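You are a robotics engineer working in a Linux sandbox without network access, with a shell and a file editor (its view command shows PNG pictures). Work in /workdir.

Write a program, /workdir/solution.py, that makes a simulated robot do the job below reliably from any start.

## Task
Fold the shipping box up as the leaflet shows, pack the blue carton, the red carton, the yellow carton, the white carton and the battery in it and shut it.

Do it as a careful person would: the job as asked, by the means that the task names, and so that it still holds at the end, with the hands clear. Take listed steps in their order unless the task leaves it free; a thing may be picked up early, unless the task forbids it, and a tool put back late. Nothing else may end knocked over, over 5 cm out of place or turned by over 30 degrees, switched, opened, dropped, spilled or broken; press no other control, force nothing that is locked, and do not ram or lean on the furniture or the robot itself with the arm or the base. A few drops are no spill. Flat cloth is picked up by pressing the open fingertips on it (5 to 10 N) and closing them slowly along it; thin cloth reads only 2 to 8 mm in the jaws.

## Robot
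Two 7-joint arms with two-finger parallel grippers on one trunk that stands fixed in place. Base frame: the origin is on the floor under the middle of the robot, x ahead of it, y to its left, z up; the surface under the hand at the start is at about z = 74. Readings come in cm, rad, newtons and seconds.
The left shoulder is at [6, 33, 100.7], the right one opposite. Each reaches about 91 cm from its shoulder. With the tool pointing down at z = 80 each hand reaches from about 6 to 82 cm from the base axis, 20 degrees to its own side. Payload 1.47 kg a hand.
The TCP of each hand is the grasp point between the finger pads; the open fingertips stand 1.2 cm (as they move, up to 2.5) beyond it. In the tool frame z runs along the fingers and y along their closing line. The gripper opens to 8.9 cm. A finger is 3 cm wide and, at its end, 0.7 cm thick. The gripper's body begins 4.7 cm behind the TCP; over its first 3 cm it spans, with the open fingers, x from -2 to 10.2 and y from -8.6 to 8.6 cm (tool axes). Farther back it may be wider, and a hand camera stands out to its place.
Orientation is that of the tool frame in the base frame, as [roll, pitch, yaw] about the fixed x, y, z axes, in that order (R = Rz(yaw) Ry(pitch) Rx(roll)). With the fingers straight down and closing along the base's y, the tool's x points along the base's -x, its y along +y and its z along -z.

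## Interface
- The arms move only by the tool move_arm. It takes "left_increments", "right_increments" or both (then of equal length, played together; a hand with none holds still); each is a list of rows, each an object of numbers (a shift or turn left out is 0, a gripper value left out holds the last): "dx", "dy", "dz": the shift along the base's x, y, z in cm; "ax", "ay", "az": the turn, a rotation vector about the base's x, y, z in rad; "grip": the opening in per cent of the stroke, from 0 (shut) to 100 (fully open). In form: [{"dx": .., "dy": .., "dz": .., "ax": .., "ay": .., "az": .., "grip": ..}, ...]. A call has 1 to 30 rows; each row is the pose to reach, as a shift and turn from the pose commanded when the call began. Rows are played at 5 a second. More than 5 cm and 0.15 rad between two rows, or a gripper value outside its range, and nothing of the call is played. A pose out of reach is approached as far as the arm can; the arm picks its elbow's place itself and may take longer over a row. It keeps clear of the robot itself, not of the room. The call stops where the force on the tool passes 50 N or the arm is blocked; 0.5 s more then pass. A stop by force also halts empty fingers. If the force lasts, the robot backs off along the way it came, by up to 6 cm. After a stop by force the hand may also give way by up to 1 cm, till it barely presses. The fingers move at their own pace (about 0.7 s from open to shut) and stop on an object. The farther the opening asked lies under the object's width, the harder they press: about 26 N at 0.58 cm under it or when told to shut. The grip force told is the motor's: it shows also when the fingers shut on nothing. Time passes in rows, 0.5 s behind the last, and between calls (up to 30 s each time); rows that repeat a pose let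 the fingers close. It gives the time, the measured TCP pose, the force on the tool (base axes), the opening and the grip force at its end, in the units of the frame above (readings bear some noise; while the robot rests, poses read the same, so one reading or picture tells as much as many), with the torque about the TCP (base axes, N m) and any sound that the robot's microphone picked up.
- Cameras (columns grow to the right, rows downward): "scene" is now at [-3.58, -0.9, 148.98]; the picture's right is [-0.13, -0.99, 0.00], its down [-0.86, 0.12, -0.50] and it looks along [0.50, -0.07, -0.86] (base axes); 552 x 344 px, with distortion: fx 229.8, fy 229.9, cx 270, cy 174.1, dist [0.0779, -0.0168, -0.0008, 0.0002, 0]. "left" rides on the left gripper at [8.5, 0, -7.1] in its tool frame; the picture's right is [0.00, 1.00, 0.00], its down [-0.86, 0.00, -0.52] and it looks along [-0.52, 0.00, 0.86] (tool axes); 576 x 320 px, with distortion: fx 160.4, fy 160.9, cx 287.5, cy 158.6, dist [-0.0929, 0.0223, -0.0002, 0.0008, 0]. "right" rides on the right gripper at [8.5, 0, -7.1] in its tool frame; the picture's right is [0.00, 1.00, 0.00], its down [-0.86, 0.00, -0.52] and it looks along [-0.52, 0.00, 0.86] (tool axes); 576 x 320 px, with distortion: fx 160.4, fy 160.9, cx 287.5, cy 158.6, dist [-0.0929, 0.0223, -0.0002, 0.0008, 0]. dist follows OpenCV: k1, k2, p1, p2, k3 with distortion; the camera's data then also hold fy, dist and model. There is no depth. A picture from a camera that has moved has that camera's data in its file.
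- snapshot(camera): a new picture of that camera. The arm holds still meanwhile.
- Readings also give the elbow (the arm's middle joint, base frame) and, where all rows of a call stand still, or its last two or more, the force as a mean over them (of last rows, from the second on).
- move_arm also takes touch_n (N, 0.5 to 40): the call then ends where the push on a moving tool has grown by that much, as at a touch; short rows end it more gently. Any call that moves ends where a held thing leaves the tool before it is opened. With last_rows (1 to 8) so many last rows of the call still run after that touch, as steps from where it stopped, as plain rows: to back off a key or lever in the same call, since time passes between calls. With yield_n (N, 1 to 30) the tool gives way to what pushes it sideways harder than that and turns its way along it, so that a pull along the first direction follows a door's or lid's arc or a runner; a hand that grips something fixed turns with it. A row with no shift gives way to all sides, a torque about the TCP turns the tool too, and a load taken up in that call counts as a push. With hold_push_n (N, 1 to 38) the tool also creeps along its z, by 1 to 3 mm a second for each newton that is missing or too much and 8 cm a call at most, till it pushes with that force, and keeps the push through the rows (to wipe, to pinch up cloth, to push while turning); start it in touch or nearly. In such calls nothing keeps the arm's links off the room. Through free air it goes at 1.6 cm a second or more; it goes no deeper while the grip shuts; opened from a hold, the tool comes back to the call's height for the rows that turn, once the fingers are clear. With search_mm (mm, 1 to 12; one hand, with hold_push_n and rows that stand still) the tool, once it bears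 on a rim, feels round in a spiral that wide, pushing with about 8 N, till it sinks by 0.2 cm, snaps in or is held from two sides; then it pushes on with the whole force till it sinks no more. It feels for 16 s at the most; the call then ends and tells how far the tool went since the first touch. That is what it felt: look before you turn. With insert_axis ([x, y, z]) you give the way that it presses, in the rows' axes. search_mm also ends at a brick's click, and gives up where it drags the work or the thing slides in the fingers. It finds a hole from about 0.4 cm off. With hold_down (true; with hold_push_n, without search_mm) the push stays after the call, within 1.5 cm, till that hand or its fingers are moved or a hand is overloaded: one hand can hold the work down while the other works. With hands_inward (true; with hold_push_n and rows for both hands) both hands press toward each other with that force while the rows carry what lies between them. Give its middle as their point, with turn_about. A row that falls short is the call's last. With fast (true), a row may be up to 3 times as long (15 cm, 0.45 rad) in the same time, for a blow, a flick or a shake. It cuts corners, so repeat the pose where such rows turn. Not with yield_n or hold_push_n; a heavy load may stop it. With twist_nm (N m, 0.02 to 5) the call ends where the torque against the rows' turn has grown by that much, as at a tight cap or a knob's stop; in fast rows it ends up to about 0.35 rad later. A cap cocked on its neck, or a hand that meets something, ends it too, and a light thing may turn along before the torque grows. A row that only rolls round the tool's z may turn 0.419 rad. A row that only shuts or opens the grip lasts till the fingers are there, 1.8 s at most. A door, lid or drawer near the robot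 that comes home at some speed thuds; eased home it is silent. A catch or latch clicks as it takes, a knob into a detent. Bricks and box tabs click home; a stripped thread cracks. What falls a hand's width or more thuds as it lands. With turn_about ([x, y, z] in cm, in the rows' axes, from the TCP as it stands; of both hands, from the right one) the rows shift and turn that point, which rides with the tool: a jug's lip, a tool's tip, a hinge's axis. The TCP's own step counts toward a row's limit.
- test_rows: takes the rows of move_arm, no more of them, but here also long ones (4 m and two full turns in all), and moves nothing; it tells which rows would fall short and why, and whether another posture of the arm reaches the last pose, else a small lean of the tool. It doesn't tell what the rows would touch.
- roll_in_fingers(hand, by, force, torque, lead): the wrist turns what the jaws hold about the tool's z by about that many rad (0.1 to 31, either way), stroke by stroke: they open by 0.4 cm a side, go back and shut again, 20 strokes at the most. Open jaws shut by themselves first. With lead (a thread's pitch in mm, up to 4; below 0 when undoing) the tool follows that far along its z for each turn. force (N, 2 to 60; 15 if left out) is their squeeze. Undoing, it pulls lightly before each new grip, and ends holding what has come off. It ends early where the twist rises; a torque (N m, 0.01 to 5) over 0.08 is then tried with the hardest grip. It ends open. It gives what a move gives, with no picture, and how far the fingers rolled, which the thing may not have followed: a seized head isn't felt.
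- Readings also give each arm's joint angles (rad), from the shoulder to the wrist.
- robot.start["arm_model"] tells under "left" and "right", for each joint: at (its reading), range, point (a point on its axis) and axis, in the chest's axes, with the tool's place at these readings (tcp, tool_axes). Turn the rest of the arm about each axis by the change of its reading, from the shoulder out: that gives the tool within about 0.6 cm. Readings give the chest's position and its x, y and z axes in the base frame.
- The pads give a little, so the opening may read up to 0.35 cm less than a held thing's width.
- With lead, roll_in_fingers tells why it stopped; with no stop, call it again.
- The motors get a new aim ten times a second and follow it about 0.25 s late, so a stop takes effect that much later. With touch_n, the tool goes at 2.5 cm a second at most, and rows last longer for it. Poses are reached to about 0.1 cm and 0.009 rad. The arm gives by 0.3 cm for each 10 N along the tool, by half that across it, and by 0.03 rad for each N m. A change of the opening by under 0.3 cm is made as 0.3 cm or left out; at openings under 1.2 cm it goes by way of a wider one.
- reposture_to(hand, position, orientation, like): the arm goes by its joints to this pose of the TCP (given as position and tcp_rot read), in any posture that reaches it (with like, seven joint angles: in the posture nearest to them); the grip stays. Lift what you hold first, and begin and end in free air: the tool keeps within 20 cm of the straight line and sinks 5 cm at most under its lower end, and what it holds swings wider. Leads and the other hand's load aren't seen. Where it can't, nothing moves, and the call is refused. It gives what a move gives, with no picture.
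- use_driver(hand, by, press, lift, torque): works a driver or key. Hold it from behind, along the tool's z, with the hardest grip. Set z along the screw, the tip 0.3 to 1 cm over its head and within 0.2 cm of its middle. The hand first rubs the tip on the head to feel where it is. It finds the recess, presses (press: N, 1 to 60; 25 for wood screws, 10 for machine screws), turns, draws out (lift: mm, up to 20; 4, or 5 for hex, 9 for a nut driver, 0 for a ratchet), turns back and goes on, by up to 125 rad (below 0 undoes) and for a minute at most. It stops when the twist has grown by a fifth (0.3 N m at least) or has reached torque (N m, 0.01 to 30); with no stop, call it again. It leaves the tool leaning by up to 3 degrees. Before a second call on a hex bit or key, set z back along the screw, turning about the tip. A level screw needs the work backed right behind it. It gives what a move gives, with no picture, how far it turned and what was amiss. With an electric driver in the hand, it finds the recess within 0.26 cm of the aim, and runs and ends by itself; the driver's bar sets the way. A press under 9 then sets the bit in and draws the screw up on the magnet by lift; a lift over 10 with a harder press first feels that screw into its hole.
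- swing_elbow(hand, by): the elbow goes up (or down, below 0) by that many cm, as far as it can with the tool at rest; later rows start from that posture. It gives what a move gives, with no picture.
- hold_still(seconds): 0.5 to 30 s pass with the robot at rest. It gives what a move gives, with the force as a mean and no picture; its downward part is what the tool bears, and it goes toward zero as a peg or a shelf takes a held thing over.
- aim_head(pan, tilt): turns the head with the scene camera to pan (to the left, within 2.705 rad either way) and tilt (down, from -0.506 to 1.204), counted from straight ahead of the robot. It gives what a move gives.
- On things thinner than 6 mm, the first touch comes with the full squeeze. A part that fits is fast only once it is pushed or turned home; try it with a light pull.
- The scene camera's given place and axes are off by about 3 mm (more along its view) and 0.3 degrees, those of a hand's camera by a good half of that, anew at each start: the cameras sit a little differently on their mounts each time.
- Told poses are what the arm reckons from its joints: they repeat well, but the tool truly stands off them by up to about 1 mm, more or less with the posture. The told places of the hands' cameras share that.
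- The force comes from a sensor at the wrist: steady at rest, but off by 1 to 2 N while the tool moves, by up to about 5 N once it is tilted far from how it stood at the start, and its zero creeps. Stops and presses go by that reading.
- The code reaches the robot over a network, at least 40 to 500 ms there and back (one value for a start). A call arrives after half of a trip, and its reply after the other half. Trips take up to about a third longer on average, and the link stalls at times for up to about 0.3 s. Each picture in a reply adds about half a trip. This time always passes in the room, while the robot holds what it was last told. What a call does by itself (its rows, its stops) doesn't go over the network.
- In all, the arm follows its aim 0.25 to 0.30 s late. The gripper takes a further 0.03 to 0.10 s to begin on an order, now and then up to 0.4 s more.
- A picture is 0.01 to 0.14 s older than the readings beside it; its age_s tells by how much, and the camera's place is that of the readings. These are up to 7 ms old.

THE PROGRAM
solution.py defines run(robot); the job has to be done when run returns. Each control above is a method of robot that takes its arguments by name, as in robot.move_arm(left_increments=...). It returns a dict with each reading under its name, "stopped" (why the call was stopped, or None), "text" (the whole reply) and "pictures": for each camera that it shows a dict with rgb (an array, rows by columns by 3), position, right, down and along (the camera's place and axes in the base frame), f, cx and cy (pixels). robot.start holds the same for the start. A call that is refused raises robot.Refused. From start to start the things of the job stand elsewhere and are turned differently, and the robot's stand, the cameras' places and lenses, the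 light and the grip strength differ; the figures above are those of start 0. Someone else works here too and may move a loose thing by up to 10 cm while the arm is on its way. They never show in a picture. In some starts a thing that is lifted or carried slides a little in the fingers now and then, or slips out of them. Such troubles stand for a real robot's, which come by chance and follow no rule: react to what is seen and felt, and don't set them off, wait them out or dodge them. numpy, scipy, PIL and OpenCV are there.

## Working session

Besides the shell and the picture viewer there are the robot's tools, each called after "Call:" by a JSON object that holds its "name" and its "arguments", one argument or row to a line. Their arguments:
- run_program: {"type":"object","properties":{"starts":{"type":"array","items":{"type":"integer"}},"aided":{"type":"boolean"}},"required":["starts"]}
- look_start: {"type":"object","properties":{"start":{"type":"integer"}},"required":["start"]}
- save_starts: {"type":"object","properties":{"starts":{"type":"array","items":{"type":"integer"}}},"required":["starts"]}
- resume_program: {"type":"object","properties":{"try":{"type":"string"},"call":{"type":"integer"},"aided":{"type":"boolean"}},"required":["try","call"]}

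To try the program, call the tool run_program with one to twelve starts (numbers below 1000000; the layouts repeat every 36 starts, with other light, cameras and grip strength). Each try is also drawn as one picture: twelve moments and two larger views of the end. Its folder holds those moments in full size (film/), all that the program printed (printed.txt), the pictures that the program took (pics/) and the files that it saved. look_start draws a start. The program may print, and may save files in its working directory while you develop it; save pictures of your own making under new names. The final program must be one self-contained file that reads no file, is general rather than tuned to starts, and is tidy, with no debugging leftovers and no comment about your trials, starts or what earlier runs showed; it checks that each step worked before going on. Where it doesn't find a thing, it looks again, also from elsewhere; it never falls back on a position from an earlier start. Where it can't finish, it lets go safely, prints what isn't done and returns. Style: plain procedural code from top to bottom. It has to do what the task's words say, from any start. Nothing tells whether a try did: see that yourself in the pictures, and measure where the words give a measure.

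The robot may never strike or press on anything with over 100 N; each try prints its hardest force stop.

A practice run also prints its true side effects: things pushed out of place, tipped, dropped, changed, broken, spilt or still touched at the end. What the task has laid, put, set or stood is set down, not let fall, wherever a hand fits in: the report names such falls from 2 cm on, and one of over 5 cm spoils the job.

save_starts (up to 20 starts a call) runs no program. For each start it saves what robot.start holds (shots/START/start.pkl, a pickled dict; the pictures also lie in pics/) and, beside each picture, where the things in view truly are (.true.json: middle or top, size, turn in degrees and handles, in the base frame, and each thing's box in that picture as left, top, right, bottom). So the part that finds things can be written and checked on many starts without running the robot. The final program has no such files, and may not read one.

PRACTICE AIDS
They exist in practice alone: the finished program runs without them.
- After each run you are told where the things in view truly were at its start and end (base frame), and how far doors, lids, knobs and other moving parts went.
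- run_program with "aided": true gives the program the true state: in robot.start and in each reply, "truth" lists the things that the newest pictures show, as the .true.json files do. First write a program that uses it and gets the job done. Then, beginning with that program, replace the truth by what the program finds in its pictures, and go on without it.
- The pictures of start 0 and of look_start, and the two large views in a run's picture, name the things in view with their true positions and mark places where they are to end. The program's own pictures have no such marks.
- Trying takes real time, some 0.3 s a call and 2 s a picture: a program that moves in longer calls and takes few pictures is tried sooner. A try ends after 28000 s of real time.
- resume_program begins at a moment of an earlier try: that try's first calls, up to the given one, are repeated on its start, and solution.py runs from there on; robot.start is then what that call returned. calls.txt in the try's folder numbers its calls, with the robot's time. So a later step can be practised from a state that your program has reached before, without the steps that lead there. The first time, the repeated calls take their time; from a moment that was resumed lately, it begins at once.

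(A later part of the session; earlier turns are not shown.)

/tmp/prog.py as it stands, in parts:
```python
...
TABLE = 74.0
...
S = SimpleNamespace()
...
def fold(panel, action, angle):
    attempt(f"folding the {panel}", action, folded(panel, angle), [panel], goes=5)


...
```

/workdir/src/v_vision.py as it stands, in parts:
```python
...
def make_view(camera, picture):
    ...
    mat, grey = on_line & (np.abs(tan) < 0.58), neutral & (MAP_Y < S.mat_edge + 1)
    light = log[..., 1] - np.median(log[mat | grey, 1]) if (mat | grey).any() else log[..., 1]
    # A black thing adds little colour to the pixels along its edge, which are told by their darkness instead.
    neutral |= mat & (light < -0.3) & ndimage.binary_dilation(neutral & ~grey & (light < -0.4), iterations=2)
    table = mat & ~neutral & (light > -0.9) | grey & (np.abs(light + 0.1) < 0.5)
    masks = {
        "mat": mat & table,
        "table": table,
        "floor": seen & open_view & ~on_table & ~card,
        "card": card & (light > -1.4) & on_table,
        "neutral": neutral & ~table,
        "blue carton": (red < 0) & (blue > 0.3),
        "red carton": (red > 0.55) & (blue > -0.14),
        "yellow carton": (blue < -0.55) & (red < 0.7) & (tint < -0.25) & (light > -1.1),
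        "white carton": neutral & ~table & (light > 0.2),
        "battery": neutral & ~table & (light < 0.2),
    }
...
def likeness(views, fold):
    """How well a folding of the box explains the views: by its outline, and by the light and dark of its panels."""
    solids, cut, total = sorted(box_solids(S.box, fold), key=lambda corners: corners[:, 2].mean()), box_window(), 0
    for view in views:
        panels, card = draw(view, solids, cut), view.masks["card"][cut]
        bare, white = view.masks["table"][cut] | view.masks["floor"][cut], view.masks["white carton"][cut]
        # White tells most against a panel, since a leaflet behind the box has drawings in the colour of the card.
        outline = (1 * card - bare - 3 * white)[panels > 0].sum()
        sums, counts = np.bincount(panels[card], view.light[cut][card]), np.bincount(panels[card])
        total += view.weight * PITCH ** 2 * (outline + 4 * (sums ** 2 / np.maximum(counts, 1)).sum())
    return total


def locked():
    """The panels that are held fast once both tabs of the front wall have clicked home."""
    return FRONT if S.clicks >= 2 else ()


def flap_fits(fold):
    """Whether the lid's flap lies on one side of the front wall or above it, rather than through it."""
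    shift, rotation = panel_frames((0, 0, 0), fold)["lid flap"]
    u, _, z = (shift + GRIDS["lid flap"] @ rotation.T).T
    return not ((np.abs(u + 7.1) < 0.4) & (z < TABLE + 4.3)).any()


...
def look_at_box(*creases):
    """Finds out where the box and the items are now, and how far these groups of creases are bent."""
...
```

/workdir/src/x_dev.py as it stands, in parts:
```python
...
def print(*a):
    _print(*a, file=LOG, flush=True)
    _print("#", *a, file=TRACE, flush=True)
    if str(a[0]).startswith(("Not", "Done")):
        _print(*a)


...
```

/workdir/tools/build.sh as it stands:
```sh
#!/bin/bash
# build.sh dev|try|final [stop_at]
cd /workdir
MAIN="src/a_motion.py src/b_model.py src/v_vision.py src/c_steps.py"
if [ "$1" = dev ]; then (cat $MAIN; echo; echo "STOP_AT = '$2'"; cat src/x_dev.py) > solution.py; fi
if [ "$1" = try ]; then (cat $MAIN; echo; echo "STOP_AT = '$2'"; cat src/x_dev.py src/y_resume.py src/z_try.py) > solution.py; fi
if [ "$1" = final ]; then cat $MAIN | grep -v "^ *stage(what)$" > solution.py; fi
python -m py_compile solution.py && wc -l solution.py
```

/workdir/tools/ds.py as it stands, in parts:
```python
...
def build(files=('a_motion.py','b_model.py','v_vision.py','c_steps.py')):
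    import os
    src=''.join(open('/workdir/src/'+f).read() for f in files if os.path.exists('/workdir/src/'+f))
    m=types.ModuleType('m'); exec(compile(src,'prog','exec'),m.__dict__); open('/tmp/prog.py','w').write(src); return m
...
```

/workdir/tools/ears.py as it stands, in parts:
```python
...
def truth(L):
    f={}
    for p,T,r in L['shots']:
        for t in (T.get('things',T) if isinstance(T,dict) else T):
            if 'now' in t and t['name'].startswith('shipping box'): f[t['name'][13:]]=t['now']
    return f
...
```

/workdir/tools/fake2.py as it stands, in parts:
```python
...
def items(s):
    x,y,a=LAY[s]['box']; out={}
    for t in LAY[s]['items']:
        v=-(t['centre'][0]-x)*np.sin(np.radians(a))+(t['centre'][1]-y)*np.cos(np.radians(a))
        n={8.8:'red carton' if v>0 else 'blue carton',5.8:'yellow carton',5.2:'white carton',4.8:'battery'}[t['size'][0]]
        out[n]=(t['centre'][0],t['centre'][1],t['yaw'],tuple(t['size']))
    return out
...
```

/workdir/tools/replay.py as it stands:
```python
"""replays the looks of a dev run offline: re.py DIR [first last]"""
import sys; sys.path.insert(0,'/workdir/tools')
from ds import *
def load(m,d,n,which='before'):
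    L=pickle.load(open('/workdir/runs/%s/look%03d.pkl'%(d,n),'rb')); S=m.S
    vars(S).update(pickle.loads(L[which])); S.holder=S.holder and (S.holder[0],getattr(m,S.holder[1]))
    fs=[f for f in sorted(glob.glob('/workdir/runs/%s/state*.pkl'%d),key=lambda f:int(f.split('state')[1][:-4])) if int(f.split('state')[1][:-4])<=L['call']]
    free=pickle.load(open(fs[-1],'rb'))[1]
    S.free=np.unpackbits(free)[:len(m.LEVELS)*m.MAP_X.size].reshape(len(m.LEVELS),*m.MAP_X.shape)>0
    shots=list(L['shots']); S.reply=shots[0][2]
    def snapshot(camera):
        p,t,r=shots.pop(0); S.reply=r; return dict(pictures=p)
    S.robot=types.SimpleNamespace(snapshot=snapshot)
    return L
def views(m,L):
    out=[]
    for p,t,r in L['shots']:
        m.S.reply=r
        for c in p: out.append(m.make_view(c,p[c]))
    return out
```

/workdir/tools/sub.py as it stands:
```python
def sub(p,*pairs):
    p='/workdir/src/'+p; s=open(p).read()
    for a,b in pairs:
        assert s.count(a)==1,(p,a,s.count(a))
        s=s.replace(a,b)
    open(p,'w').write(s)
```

```bash
cd /workdir; sed -i 's/"floor": seen/"off table": seen/; s/view.masks\["floor"\]/view.masks["off table"]/' src/v_vision.py; cat > tools/recheck.py <<'EOF'
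"""recheck.py RUN...: redoes the looks at creases of dev runs and prints those that are far off the truth"""
import sys; sys.path.insert(0,'/workdir/tools')
from replay import *
import os
m=build(); S=m.S; n_all=0
for d in sorted(sum((glob.glob('/workdir/runs/%s*'%a) for a in sys.argv[1:]),[])):
    d=d.split('/')[-1]
    for f in sorted(glob.glob('/workdir/runs/%s/look*.pkl'%d)):
        n=int(f[-7:-4]); L=pickle.load(open(f,'rb'))
        if L['kind']!='look_at_box' or not L['args']: continue
        L=load(m,d,n); truth={}
        for _,T,_ in L['shots']:
            for t in (T.get('things',T) if isinstance(T,dict) else T):
                if 'now' in t: truth[t['name'][13:]]=t['now']
        n_all+=1
        try: m.look_at_box(*L['args'])
        except m.Snag as e: print(d,n,L['tag'],'SNAG',e,flush=True); continue
        old=pickle.loads(L['after'])['fold']
        bad=['%s %.0f (was %.0f, true %s)'%(k,S.fold[k],old[k],truth.get(k)) for g in L['args'] for k in g if k not in m.locked() and k!='wall top' and (abs(S.fold[k]-truth.get(k,S.fold[k]))>12 or abs(S.fold[k]-old[k])>6)]
        if bad: print(d,n,L['tag'],bad,flush=True)
print(n_all,'looks')
EOF
export OMP_NUM_THREADS=1; (timeout 560 python tools/recheck.py 080 074_start2 > /tmp/r1.txt 2>&1 &); timeout 560 python tools/recheck.py 075 074_start0 074_start1 074_start3 > /tmp/r2.txt 2>&1; sleep 5; cat /tmp/r1.txt /tmp/r2.txt
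```

```text
Traceback (most recent call last):
  File "/workdir/tools/recheck.py", line 16, in <module>
    try: m.look_at_box(*L['args'])
         ~~~~~~~~~~~~~^^^^^^^^^^^^
  File "prog", line 706, in look_at_box
  File "prog", line 616, in look
  File "prog", line 144, in heed
KeyError: 'text'
Traceback (most recent call last):
  File "/workdir/tools/recheck.py", line 16, in <module>
    try: m.look_at_box(*L['args'])
         ~~~~~~~~~~~~~^^^^^^^^^^^^
  File "prog", line 706, in look_at_box
  File "prog", line 616, in look
  File "prog", line 144, in heed
KeyError: 'text'
```

```bash
cd /workdir; sed -i 's/return dict(pictures=p)/return dict(pictures=p,text="")/' tools/replay.py; export OMP_NUM_THREADS=1; (timeout 560 python tools/recheck.py 080 074_start2 > /tmp/r1.txt 2>&1 &); timeout 560 python tools/recheck.py 075 074_start0 074_start1 074_start3 > /tmp/r2.txt 2>&1; sleep 15; cat /tmp/r1.txt /tmp/r2.txt
```

```text
074_start20 22 folding the lid flap ['lid flap 44 (was 14, true None)']
074_start20 23 folding the lid flap ['lid flap 50 (was 10, true None)']
074_start20 24 folding the lid flap ['lid flap 51 (was 21, true None)']
074_start20 25 folding the lid flap ['lid flap 56 (was 19, true None)']
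074_start20 26 folding the lid flap ['lid flap 54 (was 18, true None)']
080_start243 52 tucking in the flap ['lid flap 19 (was 4, true 89.5)']
080_start243 53 tucking in the flap ['lid flap 37 (was 0, true 87.8)']
074_start30 14 raising the front wall ['inner wall 27 (was 20, true 23.8)']
224 looks
```

```bash
cd /workdir; cat /tmp/r1.txt | tail -3; export OMP_NUM_THREADS=1; python - <<'EOF'
import sys; sys.path.insert(0,'tools')
from replay import *
np.set_printoptions(precision=1,suppress=True,linewidth=200)
m=build(); S=m.S
for n in (52,53):
    L=load(m,'080_start243',n); V=views(m,L); print(S.box,{k:round(float(v)) for k,v in S.fold.items()}, S.table_front)
    for box in (S.box,pickle.loads(L['after'])['box']):
        S.box=box; print(box)
        for v in V:
            base=m.likeness([v],S.fold)
            print(v.camera,round(v.weight,2),np.array([m.likeness([v],{**S.fold,'lid flap':a})-base for a in range(0,101,10)]))
EOF
```

```text
074_start20 26 folding the lid flap ['lid flap 54 (was 18, true None)']
080_start243 52 tucking in the flap ['lid flap 19 (was 4, true 89.5)']
080_start243 53 tucking in the flap ['lid flap 37 (was 0, true 87.8)']
(np.float64(41.78838847134556), np.float64(-3.15982370826389), np.float64(0.30219669198630406), 0.0) {'floor': 0, 'front wall': 90, 'wall top': 90, 'inner wall': 90, 'back wall': 90, 'lid': 90, 'lid flap': 90, 'left side': 90, 'left front ear': 90, 'left back ear': 96, 'left lid wing': 90, 'right side': 90, 'right front ear': 90, 'right back ear': 96, 'right lid wing': 91} 30.1898980413201
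(np.float64(41.78838847134556), np.float64(-3.15982370826389), np.float64(0.30219669198630406), 0.0)
scene 0.31 [-8.4 -5.4 -5.4 -5.4 -5.3 -4.1 -2.5 -0.6 -0.3  0.   0.3]
left 1.0 [-16.7  -3.6   6.9  11.3  10.2   2.6   0.    0.1   0.1   0.    0. ]
right 1.01 [-13.2   2.1  13.5  18.3  17.3   3.4   0.    0.    0.1   0.    0. ]
(np.float64(41.41801531683015), np.float64(-3.128792715656722), np.float64(-0.38515699746995585), 0.0)
scene 0.31 [-7.9 -4.9 -6.  -6.  -5.3 -4.2 -2.4 -0.1 -0.1  0.   0.1]
left 1.0 [-27.6 -19.9  -6.9   4.4   3.8   0.    0.    0.1   0.1   0.    0. ]
right 1.01 [-23.7 -15.7  -2.4   9.5   8.9   0.    0.    0.2   0.1   0.    0. ]
(np.float64(41.41801531683015), np.float64(-3.128792715656722), np.float64(-0.38515699746995585), 0.0) {'floor': 0, 'front wall': 90, 'wall top': 90, 'inner wall': 90, 'back wall': 87, 'lid': 90, 'lid flap': 90, 'left side': 90, 'left front ear': 90, 'left back ear': 96, 'left lid wing': 90, 'right side': 90, 'right front ear': 90, 'right back ear': 96, 'right lid wing': 91} 30.1898980413201
(np.float64(41.41801531683015), np.float64(-3.128792715656722), np.float64(-0.38515699746995585), 0.0)
scene 0.31 [-5.  -6.6 -4.3 -4.2 -4.2 -3.1 -1.9 -1.3 -0.7  0.   0.6]
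left 0.99 [-25.7 -16.1  -5.5   6.    7.5   2.3  -0.3  -0.3  -0.1   0.    0. ]
right 1.02 [-33.2 -21.5  -8.7   5.    9.4   4.7  -0.    0.1   0.    0.   -0. ]
(np.float64(41.18209120582688), np.float64(-2.92191218106432), np.float64(-2.739822211740324), 0.0)
scene 0.31 [-5.4 -6.9 -4.6 -4.7 -4.3 -3.3 -1.8 -1.1 -0.7  0.   0.9]
left 0.99 [-40.1 -27.5 -17.8  -4.5   1.7   1.4  -0.3  -0.3   0.1   0.    0. ]
right 1.02 [-46.5 -32.6 -20.5  -5.7   2.9   1.7  -0.2   0.2   0.    0.   -0. ]
```

```bash
cd /workdir/tools; cat > /tmp/e.py <<'EOF'
from sub import sub
sub('v_vision.py',
("""    return not ((np.abs(u + 7.1) < 0.4) & (z < TABLE + 4.3)).any()""","""    return not ((np.abs(u + 7.1) < 0.4) & (z < TABLE + 5.2)).any()"""))
EOF
PYTHONPATH=. python /tmp/e.py; cd ..; cat > tools/lastlook.py <<'EOF'
"""lastlook.py RUN...: the margin by which the shut box is told from one with the flap out"""
import sys; sys.path.insert(0,'/workdir/tools')
from replay import *
import itertools
m=build(); S=m.S
for d in sorted(sum((glob.glob('/workdir/runs/%s*'%a) for a in sys.argv[1:]),[])):
    d=d.split('/')[-1]
    for f in sorted(glob.glob('/workdir/runs/%s/look*.pkl'%d))[-3:]:
        n=int(f[-7:-4]); L=pickle.load(open(f,'rb'))
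        if 'tucking' not in L['tag']: continue
        L=load(m,d,n); V=views(m,L); base=m.likeness(V,S.fold)
        R=[(m.likeness(V,F)-base,l,a) for l in (60,70,76,80,84,87,90,94) for a in range(0,70,10) for F in [{**S.fold,'lid':l,'lid flap':a}] if m.flap_fits(F)]
        R2=[(m.likeness(V,F)-base,l,a) for l in (60,70,76,80,84,87,90,94) for a in (80,90,100) for F in [{**S.fold,'lid':l,'lid flap':a}] if m.flap_fits(F)]
        L=load(m,d,n); m.look_at_box(*L['args'])
        print(d,n,'edge %.1f'%(S.box[0]-S.table_front),'out %.1f lid %d flap %d'%max(R),'| in %.1f lid %d flap %d'%max(R2),'->',[round(float(S.fold[k])) for k in ('back wall','lid','lid flap')],flush=True)
EOF
export OMP_NUM_THREADS=1; (python tools/lastlook.py 080 074_start2 > /tmp/r1.txt 2>&1 &) ; python tools/lastlook.py 075 074_start0 074_start1 074_start3 > /tmp/r2.txt 2>&1; sleep 20; cat /tmp/r1.txt /tmp/r2.txt
```

```text
074_start22 51 edge 15.6 out -79.9 lid 80 flap 50 | in 10.8 lid 87 flap 100 -> [88, 90, 90]
074_start23 51 edge 16.6 out -62.0 lid 84 flap 50 | in 0.2 lid 90 flap 100 -> [89, 90, 90]
074_start24 58 edge 9.8 out -66.3 lid 87 flap 20 | in 0.2 lid 90 flap 100 -> [90, 90, 90]
074_start26 52 edge 15.8 out -76.8 lid 84 flap 50 | in 0.8 lid 90 flap 100 -> [88, 93, 90]
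074_start27 50 edge 10.8 out -42.8 lid 80 flap 60 | in 2.7 lid 87 flap 100 -> [87, 90, 90]
074_start29 51 edge 11.6 out -91.3 lid 87 flap 20 | in 0.0 lid 90 flap 100 -> [89, 90, 90]
080_start205 53 edge 11.4 out -35.7 lid 87 flap 30 | in 4.4 lid 94 flap 100 -> [88, 93, 90]
080_start215 51 edge 9.7 out -83.2 lid 84 flap 40 | in 0.0 lid 90 flap 100 -> [90, 90, 90]
080_start218 52 edge 15.9 out -87.8 lid 80 flap 50 | in 6.4 lid 87 flap 100 -> [88, 91, 90]
080_start222 53 edge 10.2 out -61.9 lid 87 flap 20 | in 0.3 lid 90 flap 100 -> [91, 90, 90]
080_start235 53 edge 10.1 out -59.1 lid 80 flap 50 | in 16.9 lid 87 flap 100 -> [90, 89, 90]
080_start240 53 edge 11.0 out -53.1 lid 87 flap 20 | in 0.1 lid 90 flap 100 -> [89, 93, 90]
080_start243 52 edge 10.9 out -23.4 lid 84 flap 50 | in 0.3 lid 90 flap 100 -> [84, 95, 90]
080_start243 53 edge 10.8 out -10.7 lid 87 flap 40 | in 25.0 lid 94 flap 100 -> [87, 94, 90]
080_start243 54 edge 10.7 out -45.5 lid 84 flap 50 | in 32.7 lid 94 flap 100 -> [87, 94, 90]
080_start249 53 edge 10.2 out -56.7 lid 84 flap 30 | in 6.3 lid 87 flap 100 -> [90, 88, 90]
080_start266 53 edge 10.4 out -53.3 lid 87 flap 20 | in 1.0 lid 90 flap 100 -> [90, 90, 90]
080_start268 53 edge 10.5 out -71.3 lid 84 flap 40 | in 0.0 lid 90 flap 100 -> [91, 90, 90]
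080_start272 52 edge 15.3 out -49.9 lid 84 flap 50 | in 0.6 lid 90 flap 100 -> [87, 91, 90]
080_start46 60 edge 9.4 out -60.0 lid 84 flap 40 | in 0.0 lid 90 flap 100 -> [91, 90, 90]
074_start0 56 edge 16.3 out -62.1 lid 80 flap 50 | in 14.4 lid 87 flap 100 -> [89, 90, 90]
074_start14 56 edge 10.3 out -76.5 lid 87 flap 20 | in 0.2 lid 90 flap 100 -> [89, 93, 90]
074_start18 51 edge 9.5 out -34.8 lid 84 flap 40 | in 0.0 lid 90 flap 100 -> [90, 90, 90]
074_start19 56 edge 9.8 out -72.0 lid 84 flap 40 | in 0.1 lid 90 flap 100 -> [90, 90, 90]
074_start30 55 edge 16.2 out -67.7 lid 80 flap 60 | in 0.0 lid 90 flap 100 -> [88, 90, 90]
075_start37 53 edge 16.4 out -70.6 lid 84 flap 50 | in 0.2 lid 90 flap 100 -> [88, 90, 90]
075_start38 52 edge 15.1 out -98.9 lid 76 flap 60 | in 17.3 lid 87 flap 100 -> [87, 91, 90]
075_start41 51 edge 9.4 out -68.4 lid 80 flap 60 | in 0.0 lid 90 flap 100 -> [90, 90, 90]
075_start44 53 edge 15.5 out -82.9 lid 80 flap 50 | in 3.2 lid 87 flap 100 -> [88, 89, 90]
075_start45 51 edge 9.6 out -76.1 lid 80 flap 60 | in 0.0 lid 90 flap 100 -> [91, 90, 90]
075_start48 52 edge 11.5 out -69.7 lid 87 flap 20 | in 0.1 lid 90 flap 100 -> [88, 90, 90]
075_start52 59 edge 10.1 out -44.8 lid 84 flap 30 | in 0.0 lid 90 flap 100 -> [91, 90, 90]
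075_start56 60 edge 16.0 out -71.5 lid 80 flap 50 | in 12.8 lid 87 flap 100 -> [88, 90, 90]
075_start61 53 edge 10.5 out -62.9 lid 87 flap 20 | in 0.2 lid 90 flap 100 -> [90, 90, 90]
075_start67 51 edge 14.9 out -62.2 lid 80 flap 60 | in 0.0 lid 90 flap 100 -> [89, 90, 90]
075_start70 53 edge 15.9 out -87.7 lid 80 flap 50 | in 1.9 lid 87 flap 90 -> [89, 90, 90]
```

```bash
cd /workdir; tools/build.sh dev
```

```text
1806 solution.py
```

Call:
{"name": "run_program", "arguments": {
  "starts": [75,76,79,83,85,87,89,93,100,104,102,90],
  "aided": true
}}

```text
start 75: the program ran to its end; ended at 665 s after 342 calls; force stops 0; side effects: none; picture: runs/081_start75/film.png
truly, at the start (base frame, cm): shipping box middle [48.2, -8.1, 74.1], turned -99.0 degrees; carton middle [56.0, -26.7, 75.0], turned 4.0 degrees; shipping box inside top [48.3, -8.1, 74.3], turned -99.0 degrees; carton middle [42.1, 18.5, 75.0], turned 32.0 degrees; carton middle [42.7, -28.3, 74.9], turned -96.0 degrees; carton middle [62.8, 13.5, 75.0], turned 139.0 degrees; battery middle [70.1, 9.9, 74.8], turned 95.0 degrees; polish bottle middle [44.2, 32.0, 78.4], turned -90.0 degrees; shipping box left front ear middle [40.4, 4.9, 74.1], turned to -0.0 degrees (shut 90.0, open 0.0); shipping box left side middle [50.0, 3.3, 74.1], turned to 0.0 degrees (shut 90.0, open 0.0); pick tin middle [37.2, 35.5, 75.4], turned -90.0 degrees; oil bottle middle [44.2, 38.5, 77.8], turned -90.0 degrees; shipping box left back ear middle [59.4, 1.8, 74.1], turned to 0.0 degrees (shut 90.0, open 0.0); shipping box right front ear middle [36.7, -17.9, 74.1], turned to -0.0 degrees (shut 90.0, open 0.0); shipping box right side middle [46.3, -19.5, 74.1], turned to 0.0 degrees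 (shut 90.0, open 0.0); shipping box front wall middle [38.7, -6.5, 74.1], turned to -0.0 degrees (shut 90.0, open 0.0)
truly, at the end (base frame, cm): shipping box inside top [41.9, 0.3, 74.3], turned -91.0 degrees; polish bottle middle [44.2, 32.0, 78.4], turned -90.0 degrees; shipping box right lid wing middle [41.9, -8.4, 76.9], turned to 87.8 degrees (shut 90.0, open 0.0); shipping box left lid wing middle [42.1, 9.1, 76.9], turned to 87.8 degrees (shut 90.0, open 0.0); shipping box right side middle [41.6, -8.8, 76.6], turned to 89.8 degrees (shut 90.0, open 0.0); shipping box left side middle [41.9, 9.5, 76.6], turned to 89.7 degrees (shut 90.0, open 0.0); pick tin middle [37.2, 35.5, 75.4], turned -90.0 degrees; oil bottle middle [44.2, 38.5, 77.8], turned -90.0 degrees; shipping box lid middle [42.2, 0.3, 78.7], turned to 91.2 degrees (shut 90.0, open 0.0); shipping box wall top middle [34.9, 0.4, 79.0], turned to 76.7 degrees (shut 90.0, open 0.0); shipping box back wall middle [48.9, 0.2, 76.6], turned to 90.7 degrees (shut 90.0, open 0.0); shipping box inner wall middle [35.3, 0.4, 76.7], turned to 102.2 degrees (shut 90.0, open 0.0); shipping box front wall middle [34.6, 0.4, 76.6], turned to 89.6 degrees (shut 90.0, open 0.0); lube bottle middle [44.2, 44.5, 77.0], turned -90.0 degrees; duster middle [59.8, 36.1, 76.0], its own corners [[53.4, 43.3, 76.8], [58.5, 35.3, 74.1], [56.8, 30.9, 75.9], [65.0, 44.0, 74.1]], 26% lying open; fret eraser middle [37.2, 43.5, 75.5], turned 0.0 degrees
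truly, parts that move: shipping box left front ear turns from 90 (shut) to 0 (open) degrees: -0 at the start, -11.2 to 169.3 on the way, 89.6 at the end; shipping box left side turns from 90 (shut) to 0 (open) degrees: 0 at the start, 0 to 139.9 on the way, 89.7 at the end; shipping box left back ear turns from 90 (shut) to 0 (open) degrees: 0 at the start, -11.1 to 166.2 on the way, 95.3 at the end; shipping box right front ear turns from 90 (shut) to 0 (open) degrees: -0 at the start, -13 to 168.8 on the way, 89.6 at the end; shipping box right side turns from 90 (shut) to 0 (open) degrees: 0 at the start, 0 to 140.8 on the way, 89.8 at the end; shipping box front wall turns from 90 (shut) to 0 (open) degrees: -0 at the start, -0 to 91.2 on the way, 89.6 at the end; shipping box wall top turns from 90 (shut) to 0 (open) degrees: -0 at the start, -0 to 85.2 on the way, 76.7 at the end; shipping box inner wall turns from 90 (shut) to 0 (open) degrees: 0 at the start, 0 to 124.4 on the way, 102.2 at the end
Done: the box is folded, packed and shut.

start 76: the program ran to its end; ended at 671 s after 360 calls; force stops 0; side effects: none; picture: runs/081_start76/film.png
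truly, at the start (base frame, cm): shipping box middle [50.5, 5.5, 74.1], turned -96.0 degrees; carton middle [39.4, -18.0, 75.0], turned 141.0 degrees; shipping box inside top [50.7, 5.5, 74.3], turned -96.0 degrees; carton middle [46.9, 24.8, 75.0], turned 111.0 degrees; carton middle [54.6, -16.5, 74.9], turned 132.0 degrees; carton middle [62.0, 25.2, 75.0], turned -123.0 degrees; battery middle [72.9, 24.0, 74.8], turned -154.0 degrees; shipping box right side middle [49.3, -6.0, 74.1], turned to 0.0 degrees (shut 90.0, open 0.0); shipping box right front ear middle [39.6, -5.0, 74.1], turned to -0.0 degrees (shut 90.0, open 0.0); shipping box left front ear middle [42.0, 18.0, 74.1], turned to -0.0 degrees (shut 90.0, open 0.0); polish bottle middle [39.2, 37.0, 78.4], turned -90.0 degrees; shipping box right back ear middle [58.8, -6.9, 74.1], turned to 0.0 degrees (shut 90.0, open 0.0); shipping box left side middle [51.7, 17.0, 74.1], turned to 0.0 degrees (shut 90.0, open 0.0); shipping box front wall middle [41.0, 6.5, 74.1], turned to -0.0 degrees (shut 90.0, open 0.0); shipping box wall top middle [38.2, 6.8, 74.1], turned to -0.0 degrees (shut 90.0, open 0.0); shipping box inner wall middle [35.6, 7.1, 74.1], turned to 0.0 degrees (shut 90.0, open 0.0)
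truly, at the end (base frame, cm): shipping box inside top [42.4, 0.1, 74.3], turned -91.0 degrees; shipping box right lid wing middle [42.2, -8.6, 77.1], turned to 87.8 degrees (shut 90.0, open 0.0); shipping box left lid wing middle [42.6, 8.9, 77.1], turned to 87.8 degrees (shut 90.0, open 0.0); shipping box right side middle [42.0, -9.0, 76.6], turned to 89.9 degrees (shut 90.0, open 0.0); shipping box left side middle [42.4, 9.3, 76.6], turned to 89.7 degrees (shut 90.0, open 0.0); polish bottle middle [39.2, 37.0, 78.4], turned -90.0 degrees; shipping box lid middle [42.7, 0.1, 78.9], turned to 89.9 degrees (shut 90.0, open 0.0); shipping box wall top middle [35.4, 0.3, 79.0], turned to 76.4 degrees (shut 90.0, open 0.0); shipping box back wall middle [49.4, 0.0, 76.6], turned to 90.6 degrees (shut 90.0, open 0.0); shipping box inner wall middle [35.8, 0.3, 76.7], turned to 102.5 degrees (shut 90.0, open 0.0); oil bottle middle [39.2, 43.5, 77.8], turned -90.0 degrees; shipping box front wall middle [35.0, 0.3, 76.6], turned to 89.6 degrees (shut 90.0, open 0.0); pick tin middle [32.2, 40.5, 75.4], turned -90.0 degrees; duster middle [54.8, 41.1, 76.0], its own corners [[48.4, 48.3, 76.8], [53.5, 40.3, 74.1], [51.9, 35.9, 75.9], [60.0, 49.0, 74.1]], 26% lying open; lube bottle middle [39.2, 49.5, 77.0], turned -90.0 degrees; fret eraser middle [32.2, 48.5, 75.5], turned 0.0 degrees
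truly, parts that move: shipping box right side turns from 90 (shut) to 0 (open) degrees: 0 at the start, 0 to 140.5 on the way, 89.9 at the end; shipping box right front ear turns from 90 (shut) to 0 (open) degrees: -0 at the start, -12.5 to 166.1 on the way, 89.6 at the end; shipping box left front ear turns from 90 (shut) to 0 (open) degrees: -0 at the start, -9.5 to 166 on the way, 89.6 at the end; shipping box right back ear turns from 90 (shut) to 0 (open) degrees: 0 at the start, -12.5 to 165.5 on the way, 94.6 at the end; shipping box left side turns from 90 (shut) to 0 (open) degrees: 0 at the start, 0 to 139.1 on the way, 89.7 at the end; shipping box front wall turns from 90 (shut) to 0 (open) degrees: -0 at the start, -0 to 91.2 on the way, 89.6 at the end; shipping box wall top turns from 90 (shut) to 0 (open) degrees: -0 at the start, -0 to 84.8 on the way, 76.4 at the end; shipping box inner wall turns from 90 (shut) to 0 (open) degrees: 0 at the start, 0 to 123.8 on the way, 102.5 at the end
Done: the box is folded, packed and shut.

start 79: the program ran to its end; ended at 719 s after 342 calls; force stops 0; side effects: none; picture: runs/081_start79/film.png
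truly, at the start (base frame, cm): shipping box middle [49.6, 9.2, 74.1], turned -61.0 degrees; carton middle [41.6, -10.6, 75.0], turned 95.0 degrees; shipping box inside top [49.8, 9.3, 74.3], turned -61.0 degrees; carton middle [53.6, 40.9, 75.0], turned 24.0 degrees; carton middle [55.4, -10.4, 74.9], turned -123.0 degrees; carton middle [50.1, 32.5, 75.0], turned 30.0 degrees; battery middle [39.6, 32.9, 74.8], turned -67.0 degrees; shipping box right front ear middle [46.6, -5.6, 74.1], turned to -0.0 degrees (shut 90.0, open 0.0); polish bottle middle [44.2, 47.0, 78.4], turned -90.0 degrees; shipping box left back ear middle [52.4, 23.9, 74.1], turned to 0.0 degrees (shut 90.0, open 0.0); shipping box right side middle [55.2, -0.9, 74.1], turned to 0.0 degrees (shut 90.0, open 0.0); shipping box left side middle [44.1, 19.4, 74.1], turned to 0.0 degrees (shut 90.0, open 0.0); shipping box wall top middle [38.8, 3.3, 74.1], turned to -0.0 degrees (shut 90.0, open 0.0); shipping box front wall middle [41.2, 4.6, 74.1], turned to -0.0 degrees (shut 90.0, open 0.0); shipping box inner wall middle [36.5, 2.0, 74.1], turned to 0.0 degrees (shut 90.0, open 0.0); shipping box left lid wing middle [61.2, 27.5, 74.1], turned to 0.0 degrees (shut 90.0, open 0.0)
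truly, at the end (base frame, cm): shipping box inside top [42.1, 0.2, 74.3], turned -90.0 degrees; shipping box left lid wing middle [42.1, 8.9, 77.0], turned to 87.8 degrees (shut 90.0, open 0.0); shipping box left side middle [42.0, 9.3, 76.6], turned to 89.9 degrees (shut 90.0, open 0.0); shipping box right lid wing middle [42.1, -8.6, 77.0], turned to 87.8 degrees (shut 90.0, open 0.0); shipping box right side middle [41.9, -9.0, 76.6], turned to 89.7 degrees (shut 90.0, open 0.0); shipping box lid middle [42.4, 0.2, 78.8], turned to 90.5 degrees (shut 90.0, open 0.0); shipping box wall top middle [35.1, 0.2, 79.1], turned to 73.9 degrees (shut 90.0, open 0.0); shipping box inner wall middle [35.5, 0.2, 76.8], turned to 105.0 degrees (shut 90.0, open 0.0); shipping box back wall middle [49.1, 0.1, 76.6], turned to 90.7 degrees (shut 90.0, open 0.0); shipping box front wall middle [34.8, 0.2, 76.6], turned to 89.7 degrees (shut 90.0, open 0.0); polish bottle middle [44.2, 47.0, 78.4], turned -90.0 degrees; pick tin middle [37.2, 50.5, 75.4], turned -90.0 degrees; oil bottle middle [44.2, 53.5, 77.8], turned -90.0 degrees; duster middle [59.8, 51.1, 76.0], its own corners [[53.3, 58.3, 76.8], [58.5, 50.3, 74.1], [56.8, 45.9, 75.9], [65.0, 59.0, 74.1]], 26% lying open; fret eraser middle [37.2, 58.5, 75.5], turned 0.0 degrees; lube bottle middle [44.2, 59.5, 77.0], turned -90.0 degrees
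truly, parts that move: shipping box right front ear turns from 90 (shut) to 0 (open) degrees: -0 at the start, -10.2 to 166.5 on the way, 89.6 at the end; shipping box left back ear turns from 90 (shut) to 0 (open) degrees: 0 at the start, -13 to 167.1 on the way, 95.6 at the end; shipping box right side turns from 90 (shut) to 0 (open) degrees: 0 at the start, 0 to 139.4 on the way, 89.7 at the end; shipping box left side turns from 90 (shut) to 0 (open) degrees: 0 at the start, 0 to 140.8 on the way, 89.9 at the end; shipping box wall top turns from 90 (shut) to 0 (open) degrees: -0 at the start, -0 to 83.8 on the way, 73.9 at the end; shipping box front wall turns from 90 (shut) to 0 (open) degrees: -0 at the start, -0 to 91.2 on the way, 89.7 at the end; shipping box inner wall turns from 90 (shut) to 0 (open) degrees: 0 at the start, 0 to 129.5 on the way, 105 at the end; shipping box left lid wing turns from 90 (shut) to 0 (open) degrees: 0 at the start, 0 to 103.6 on the way, 87.8 at the end
Done: the box is folded, packed and shut.

start 83: the program ran to its end; ended at 683 s after 329 calls; force stops 0; side effects: none; picture: runs/081_start83/film.png
truly, at the start (base frame, cm): shipping box middle [57.5, -1.7, 74.1], turned -91.0 degrees; carton middle [50.5, -20.9, 75.0], turned -176.0 degrees; shipping box inside top [57.7, -1.7, 74.3], turned -91.0 degrees; carton middle [45.0, 17.7, 75.0], turned -104.0 degrees; carton middle [66.1, -21.8, 74.9], turned 81.0 degrees; carton middle [46.5, 26.3, 75.0], turned 8.0 degrees; battery middle [71.6, 15.9, 74.8], turned 138.0 degrees; shipping box right front ear middle [47.7, -13.2, 74.1], turned to -0.0 degrees (shut 90.0, open 0.0); shipping box inner wall middle [42.5, -1.6, 74.1], turned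 to 0.0 degrees (shut 90.0, open 0.0); shipping box right side middle [57.4, -13.3, 74.1], turned to 0.0 degrees (shut 90.0, open 0.0); shipping box wall top middle [45.2, -1.6, 74.1], turned to -0.0 degrees (shut 90.0, open 0.0); shipping box front wall middle [48.0, -1.6, 74.1], turned to -0.0 degrees (shut 90.0, open 0.0); polish bottle middle [49.2, 37.0, 78.4], turned -90.0 degrees; shipping box right back ear middle [66.9, -13.4, 74.1], turned to 0.0 degrees (shut 90.0, open 0.0); shipping box left front ear middle [47.9, 9.9, 74.1], turned to -0.0 degrees (shut 90.0, open 0.0); shipping box back wall middle [67.1, -1.8, 74.1], turned to -0.0 degrees (shut 90.0, open 0.0)
truly, at the end (base frame, cm): shipping box inside top [46.6, -3.3, 74.3], turned -91.0 degrees; shipping box right lid wing middle [46.5, -12.1, 76.9], turned to 87.8 degrees (shut 90.0, open 0.0); shipping box left lid wing middle [46.8, 5.5, 76.9], turned to 87.8 degrees (shut 90.0, open 0.0); shipping box right side middle [46.2, -12.4, 76.6], turned to 90.1 degrees (shut 90.0, open 0.0); shipping box left side middle [46.6, 5.9, 76.6], turned to 90.0 degrees (shut 90.0, open 0.0); polish bottle middle [49.2, 37.0, 78.4], turned -90.0 degrees; shipping box lid middle [46.8, -3.3, 78.7], turned to 91.3 degrees (shut 90.0, open 0.0); shipping box wall top middle [39.5, -3.2, 79.0], turned to 79.1 degrees (shut 90.0, open 0.0); shipping box back wall middle [53.5, -3.4, 76.6], turned to 90.7 degrees (shut 90.0, open 0.0); shipping box inner wall middle [39.9, -3.2, 76.7], turned to 99.9 degrees (shut 90.0, open 0.0); shipping box front wall middle [39.2, -3.2, 76.6], turned to 89.5 degrees (shut 90.0, open 0.0); pick tin middle [42.2, 40.5, 75.4], turned -90.0 degrees; oil bottle middle [49.2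, 43.5, 77.8], turned -90.0 degrees; duster middle [64.8, 41.1, 76.0], its own corners [[58.4, 48.3, 76.8], [63.5, 40.3, 74.1], [61.8, 36.0, 75.9], [70.0, 49.0, 74.1]], 26% lying open; fret eraser middle [42.2, 48.5, 75.5], turned 0.0 degrees; lube bottle middle [49.2, 49.5, 77.0], turned -90.0 degrees
truly, parts that move: shipping box right front ear turns from 90 (shut) to 0 (open) degrees: -0 at the start, -11.8 to 166.5 on the way, 89.6 at the end; shipping box inner wall turns from 90 (shut) to 0 (open) degrees: 0 at the start, 0 to 128.5 on the way, 99.9 at the end; shipping box right side turns from 90 (shut) to 0 (open) degrees: 0 at the start, 0 to 140.2 on the way, 90.1 at the end; shipping box wall top turns from 90 (shut) to 0 (open) degrees: -0 at the start, -0 to 87.4 on the way, 79.1 at the end; shipping box front wall turns from 90 (shut) to 0 (open) degrees: -0 at the start, -0 to 91.2 on the way, 89.5 at the end; shipping box right back ear turns from 90 (shut) to 0 (open) degrees: 0 at the start, -11.7 to 167.1 on the way, 96 at the end; shipping box left front ear turns from 90 (shut) to 0 (open) degrees: -0 at the start, -10.1 to 166.1 on the way, 89.6 at the end; shipping box back wall turns from 90 (shut) to 0 (open) degrees: -0 at the start, -1.8 to 90.7 on the way, 90.7 at the end
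Done: the box is folded, packed and shut.

start 85: the program ran to its end; ended at 789 s after 368 calls; force stops 0; side effects: none; picture: runs/081_start85/film.png
truly, at the start (base frame, cm): shipping box middle [54.5, -14.2, 74.1], turned -75.0 degrees; carton middle [61.3, -40.9, 75.0], turned -42.0 degrees; shipping box inside top [54.7, -14.1, 74.3], turned -75.0 degrees; carton middle [77.7, 9.6, 75.0], turned -151.0 degrees; carton middle [67.1, -30.2, 74.9], turned -7.0 degrees; carton middle [50.5, 21.8, 75.0], turned -37.0 degrees; battery middle [65.1, 15.4, 74.8], turned 43.0 degrees; polish bottle middle [44.2, 27.0, 78.4], turned -90.0 degrees; shipping box left side middle [51.5, -3.0, 74.1], turned to 0.0 degrees (shut 90.0, open 0.0); shipping box left front ear middle [42.1, -5.5, 74.1], turned to -0.0 degrees (shut 90.0, open 0.0); shipping box inner wall middle [40.0, -18.1, 74.1], turned to 0.0 degrees (shut 90.0, open 0.0); oil bottle middle [44.2, 33.5, 77.8], turned -90.0 degrees; shipping box wall top middle [42.6, -17.4, 74.1], turned to -0.0 degrees (shut 90.0, open 0.0); pick tin middle [37.2, 30.5, 75.4], turned -90.0 degrees; shipping box left back ear middle [60.7, -0.6, 74.1], turned to 0.0 degrees (shut 90.0, open 0.0); shipping box front wall middle [45.2, -16.7, 74.1], turned to -0.0 degrees (shut 90.0, open 0.0)
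truly, at the end (base frame, cm): shipping box inside top [44.2, -6.0, 74.3], turned -91.0 degrees; polish bottle middle [44.2, 27.0, 78.4], turned -90.0 degrees; shipping box right lid wing middle [44.0, -14.8, 77.0], turned to 87.8 degrees (shut 90.0, open 0.0); shipping box left lid wing middle [44.3, 2.8, 77.0], turned to 87.8 degrees (shut 90.0, open 0.0); shipping box right side middle [43.8, -15.2, 76.6], turned to 89.9 degrees (shut 90.0, open 0.0); shipping box left side middle [44.2, 3.1, 76.6], turned to 89.8 degrees (shut 90.0, open 0.0); oil bottle middle [44.2, 33.5, 77.8], turned -90.0 degrees; pick tin middle [37.2, 30.5, 75.4], turned -90.0 degrees; shipping box lid middle [44.4, -6.0, 78.8], turned to 90.4 degrees (shut 90.0, open 0.0); shipping box wall top middle [37.2, -5.9, 79.0], turned to 76.6 degrees (shut 90.0, open 0.0); shipping box lid flap middle [37.8, -5.9, 76.7], turned to 89.9 degrees (shut 90.0, open 0.0); shipping box inner wall middle [37.5, -5.9, 76.7], turned to 102.3 degrees (shut 90.0, open 0.0); shipping box back wall middle [51.1, -6.1, 76.6], turned to 90.7 degrees (shut 90.0, open 0.0); shipping box front wall middle [36.8, -5.9, 76.6], turned to 89.6 degrees (shut 90.0, open 0.0); duster middle [59.8, 31.1, 76.0], its own corners [[53.4, 38.3, 76.8], [58.5, 30.3, 74.1], [56.8, 25.9, 75.9], [65.0, 39.0, 74.1]], 26% lying open; lube bottle middle [44.2, 39.5, 77.0], turned -90.0 degrees
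truly, parts that move: shipping box left side turns from 90 (shut) to 0 (open) degrees: 0 at the start, 0 to 139.8 on the way, 89.8 at the end; shipping box left front ear turns from 90 (shut) to 0 (open) degrees: -0 at the start, -10.9 to 168.3 on the way, 89.6 at the end; shipping box inner wall turns from 90 (shut) to 0 (open) degrees: 0 at the start, 0 to 128.1 on the way, 102.3 at the end; shipping box wall top turns from 90 (shut) to 0 (open) degrees: -0 at the start, -0 to 84.4 on the way, 76.6 at the end; shipping box left back ear turns from 90 (shut) to 0 (open) degrees: 0 at the start, -10.9 to 166 on the way, 95.6 at the end; shipping box front wall turns from 90 (shut) to 0 (open) degrees: -0 at the start, -0 to 91.3 on the way, 89.6 at the end; shipping box left lid wing turns from 90 (shut) to 0 (open) degrees: 0 at the start, 0 to 103.7 on the way, 87.8 at the end; shipping box back wall turns from 90 (shut) to 0 (open) degrees: -0 at the start, -2 to 90.7 on the way, 90.7 at the end
Done: the box is folded, packed and shut.

start 87: the program ran to its end; ended at 753 s after 343 calls; force stops 0; side effects: none; picture: runs/081_start87/film.png
truly, at the start (base frame, cm): shipping box middle [53.5, 8.7, 74.1], turned -69.0 degrees; carton middle [47.6, -13.6, 75.0], turned -73.0 degrees; shipping box inside top [53.7, 8.7, 74.3], turned -69.0 degrees; carton middle [76.1, 36.8, 75.0], turned 44.0 degrees; carton middle [64.4, -12.4, 74.9], turned 7.0 degrees; carton middle [62.8, 33.5, 75.0], turned -139.0 degrees; battery middle [51.5, 39.0, 74.8], turned -52.0 degrees; polish bottle middle [49.2, 47.0, 78.4], turned -90.0 degrees; shipping box left side middle [49.3, 19.4, 74.1], turned to 0.0 degrees (shut 90.0, open 0.0);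 shipping box left back ear middle [58.1, 22.9, 74.1], turned to 0.0 degrees (shut 90.0, open 0.0); shipping box left front ear middle [40.2, 15.9, 74.1], turned to -0.0 degrees (shut 90.0, open 0.0); shipping box right front ear middle [48.7, -5.6, 74.1], turned to -0.0 degrees (shut 90.0, open 0.0); pick tin middle [42.2, 50.5, 75.4], turned -90.0 degrees; oil bottle middle [49.2, 53.5, 77.8], turned -90.0 degrees; shipping box wall top middle [42.0, 4.2, 74.1], turned to -0.0 degrees (shut 90.0, open 0.0); shipping box inner wall middle [39.5, 3.2, 74.1], turned to 0.0 degrees (shut 90.0, open 0.0)
truly, at the end (base frame, cm): shipping box inside top [46.1, 0.3, 74.3], turned -91.0 degrees; shipping box right lid wing middle [46.0, -8.5, 76.9], turned to 87.8 degrees (shut 90.0, open 0.0); shipping box right side middle [45.8, -8.8, 76.6], turned to 90.0 degrees (shut 90.0, open 0.0); shipping box left lid wing middle [46.2, 9.1, 76.9], turned to 87.8 degrees (shut 90.0, open 0.0); shipping box left side middle [46.0, 9.5, 76.6], turned to 89.8 degrees (shut 90.0, open 0.0); shipping box lid middle [46.3, 0.3, 78.8], turned to 90.9 degrees (shut 90.0, open 0.0); shipping box wall top middle [39.1, 0.4, 79.0], turned to 75.4 degrees (shut 90.0, open 0.0); shipping box back wall middle [53.0, 0.2, 76.6], turned to 90.7 degrees (shut 90.0, open 0.0); shipping box inner wall middle [39.4, 0.4, 76.8], turned to 103.5 degrees (shut 90.0, open 0.0); shipping box front wall middle [38.7, 0.4, 76.6], turned to 89.6 degrees (shut 90.0, open 0.0); polish bottle middle [49.2, 47.0, 78.4], turned -90.0 degrees; pick tin middle [42.2, 50.5, 75.4], turned -90.0 degrees; oil bottle middle [49.2, 53.5, 77.8], turned -90.0 degrees; duster middle [64.8, 51.1, 76.0], its own corners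 [[58.3, 58.3, 76.8], [63.5, 50.3, 74.1], [61.8, 46.0, 75.9], [70.0, 59.0, 74.1]], 26% lying open; fret eraser middle [42.2, 58.5, 75.5], turned 0.0 degrees; lube bottle middle [49.2, 59.5, 77.0], turned -90.0 degrees
truly, parts that move: shipping box left side turns from 90 (shut) to 0 (open) degrees: 0 at the start, 0 to 139.5 on the way, 89.8 at the end; shipping box left back ear turns from 90 (shut) to 0 (open) degrees: 0 at the start, -10.4 to 167.5 on the way, 96.1 at the end; shipping box left front ear turns from 90 (shut) to 0 (open) degrees: -0 at the start, -10.4 to 166.3 on the way, 89.6 at the end; shipping box right front ear turns from 90 (shut) to 0 (open) degrees: -0 at the start, -10.7 to 166.5 on the way, 89.6 at the end; shipping box wall top turns from 90 (shut) to 0 (open) degrees: -0 at the start, -0 to 85.1 on the way, 75.4 at the end; shipping box inner wall turns from 90 (shut) to 0 (open) degrees: 0 at the start, 0 to 127.2 on the way, 103.5 at the end; shipping box left lid wing turns from 90 (shut) to 0 (open) degrees: 0 at the start, 0 to 103.4 on the way, 87.8 at the end; shipping box back wall turns from 90 (shut) to 0 (open) degrees: -0 at the start, -1.8 to 90.8 on the way, 90.7 at the end
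Done: the box is folded, packed and shut.

start 89: the program ran to its end; ended at 602 s after 333 calls; force stops 0; side effects: none; picture: runs/081_start89/film.png
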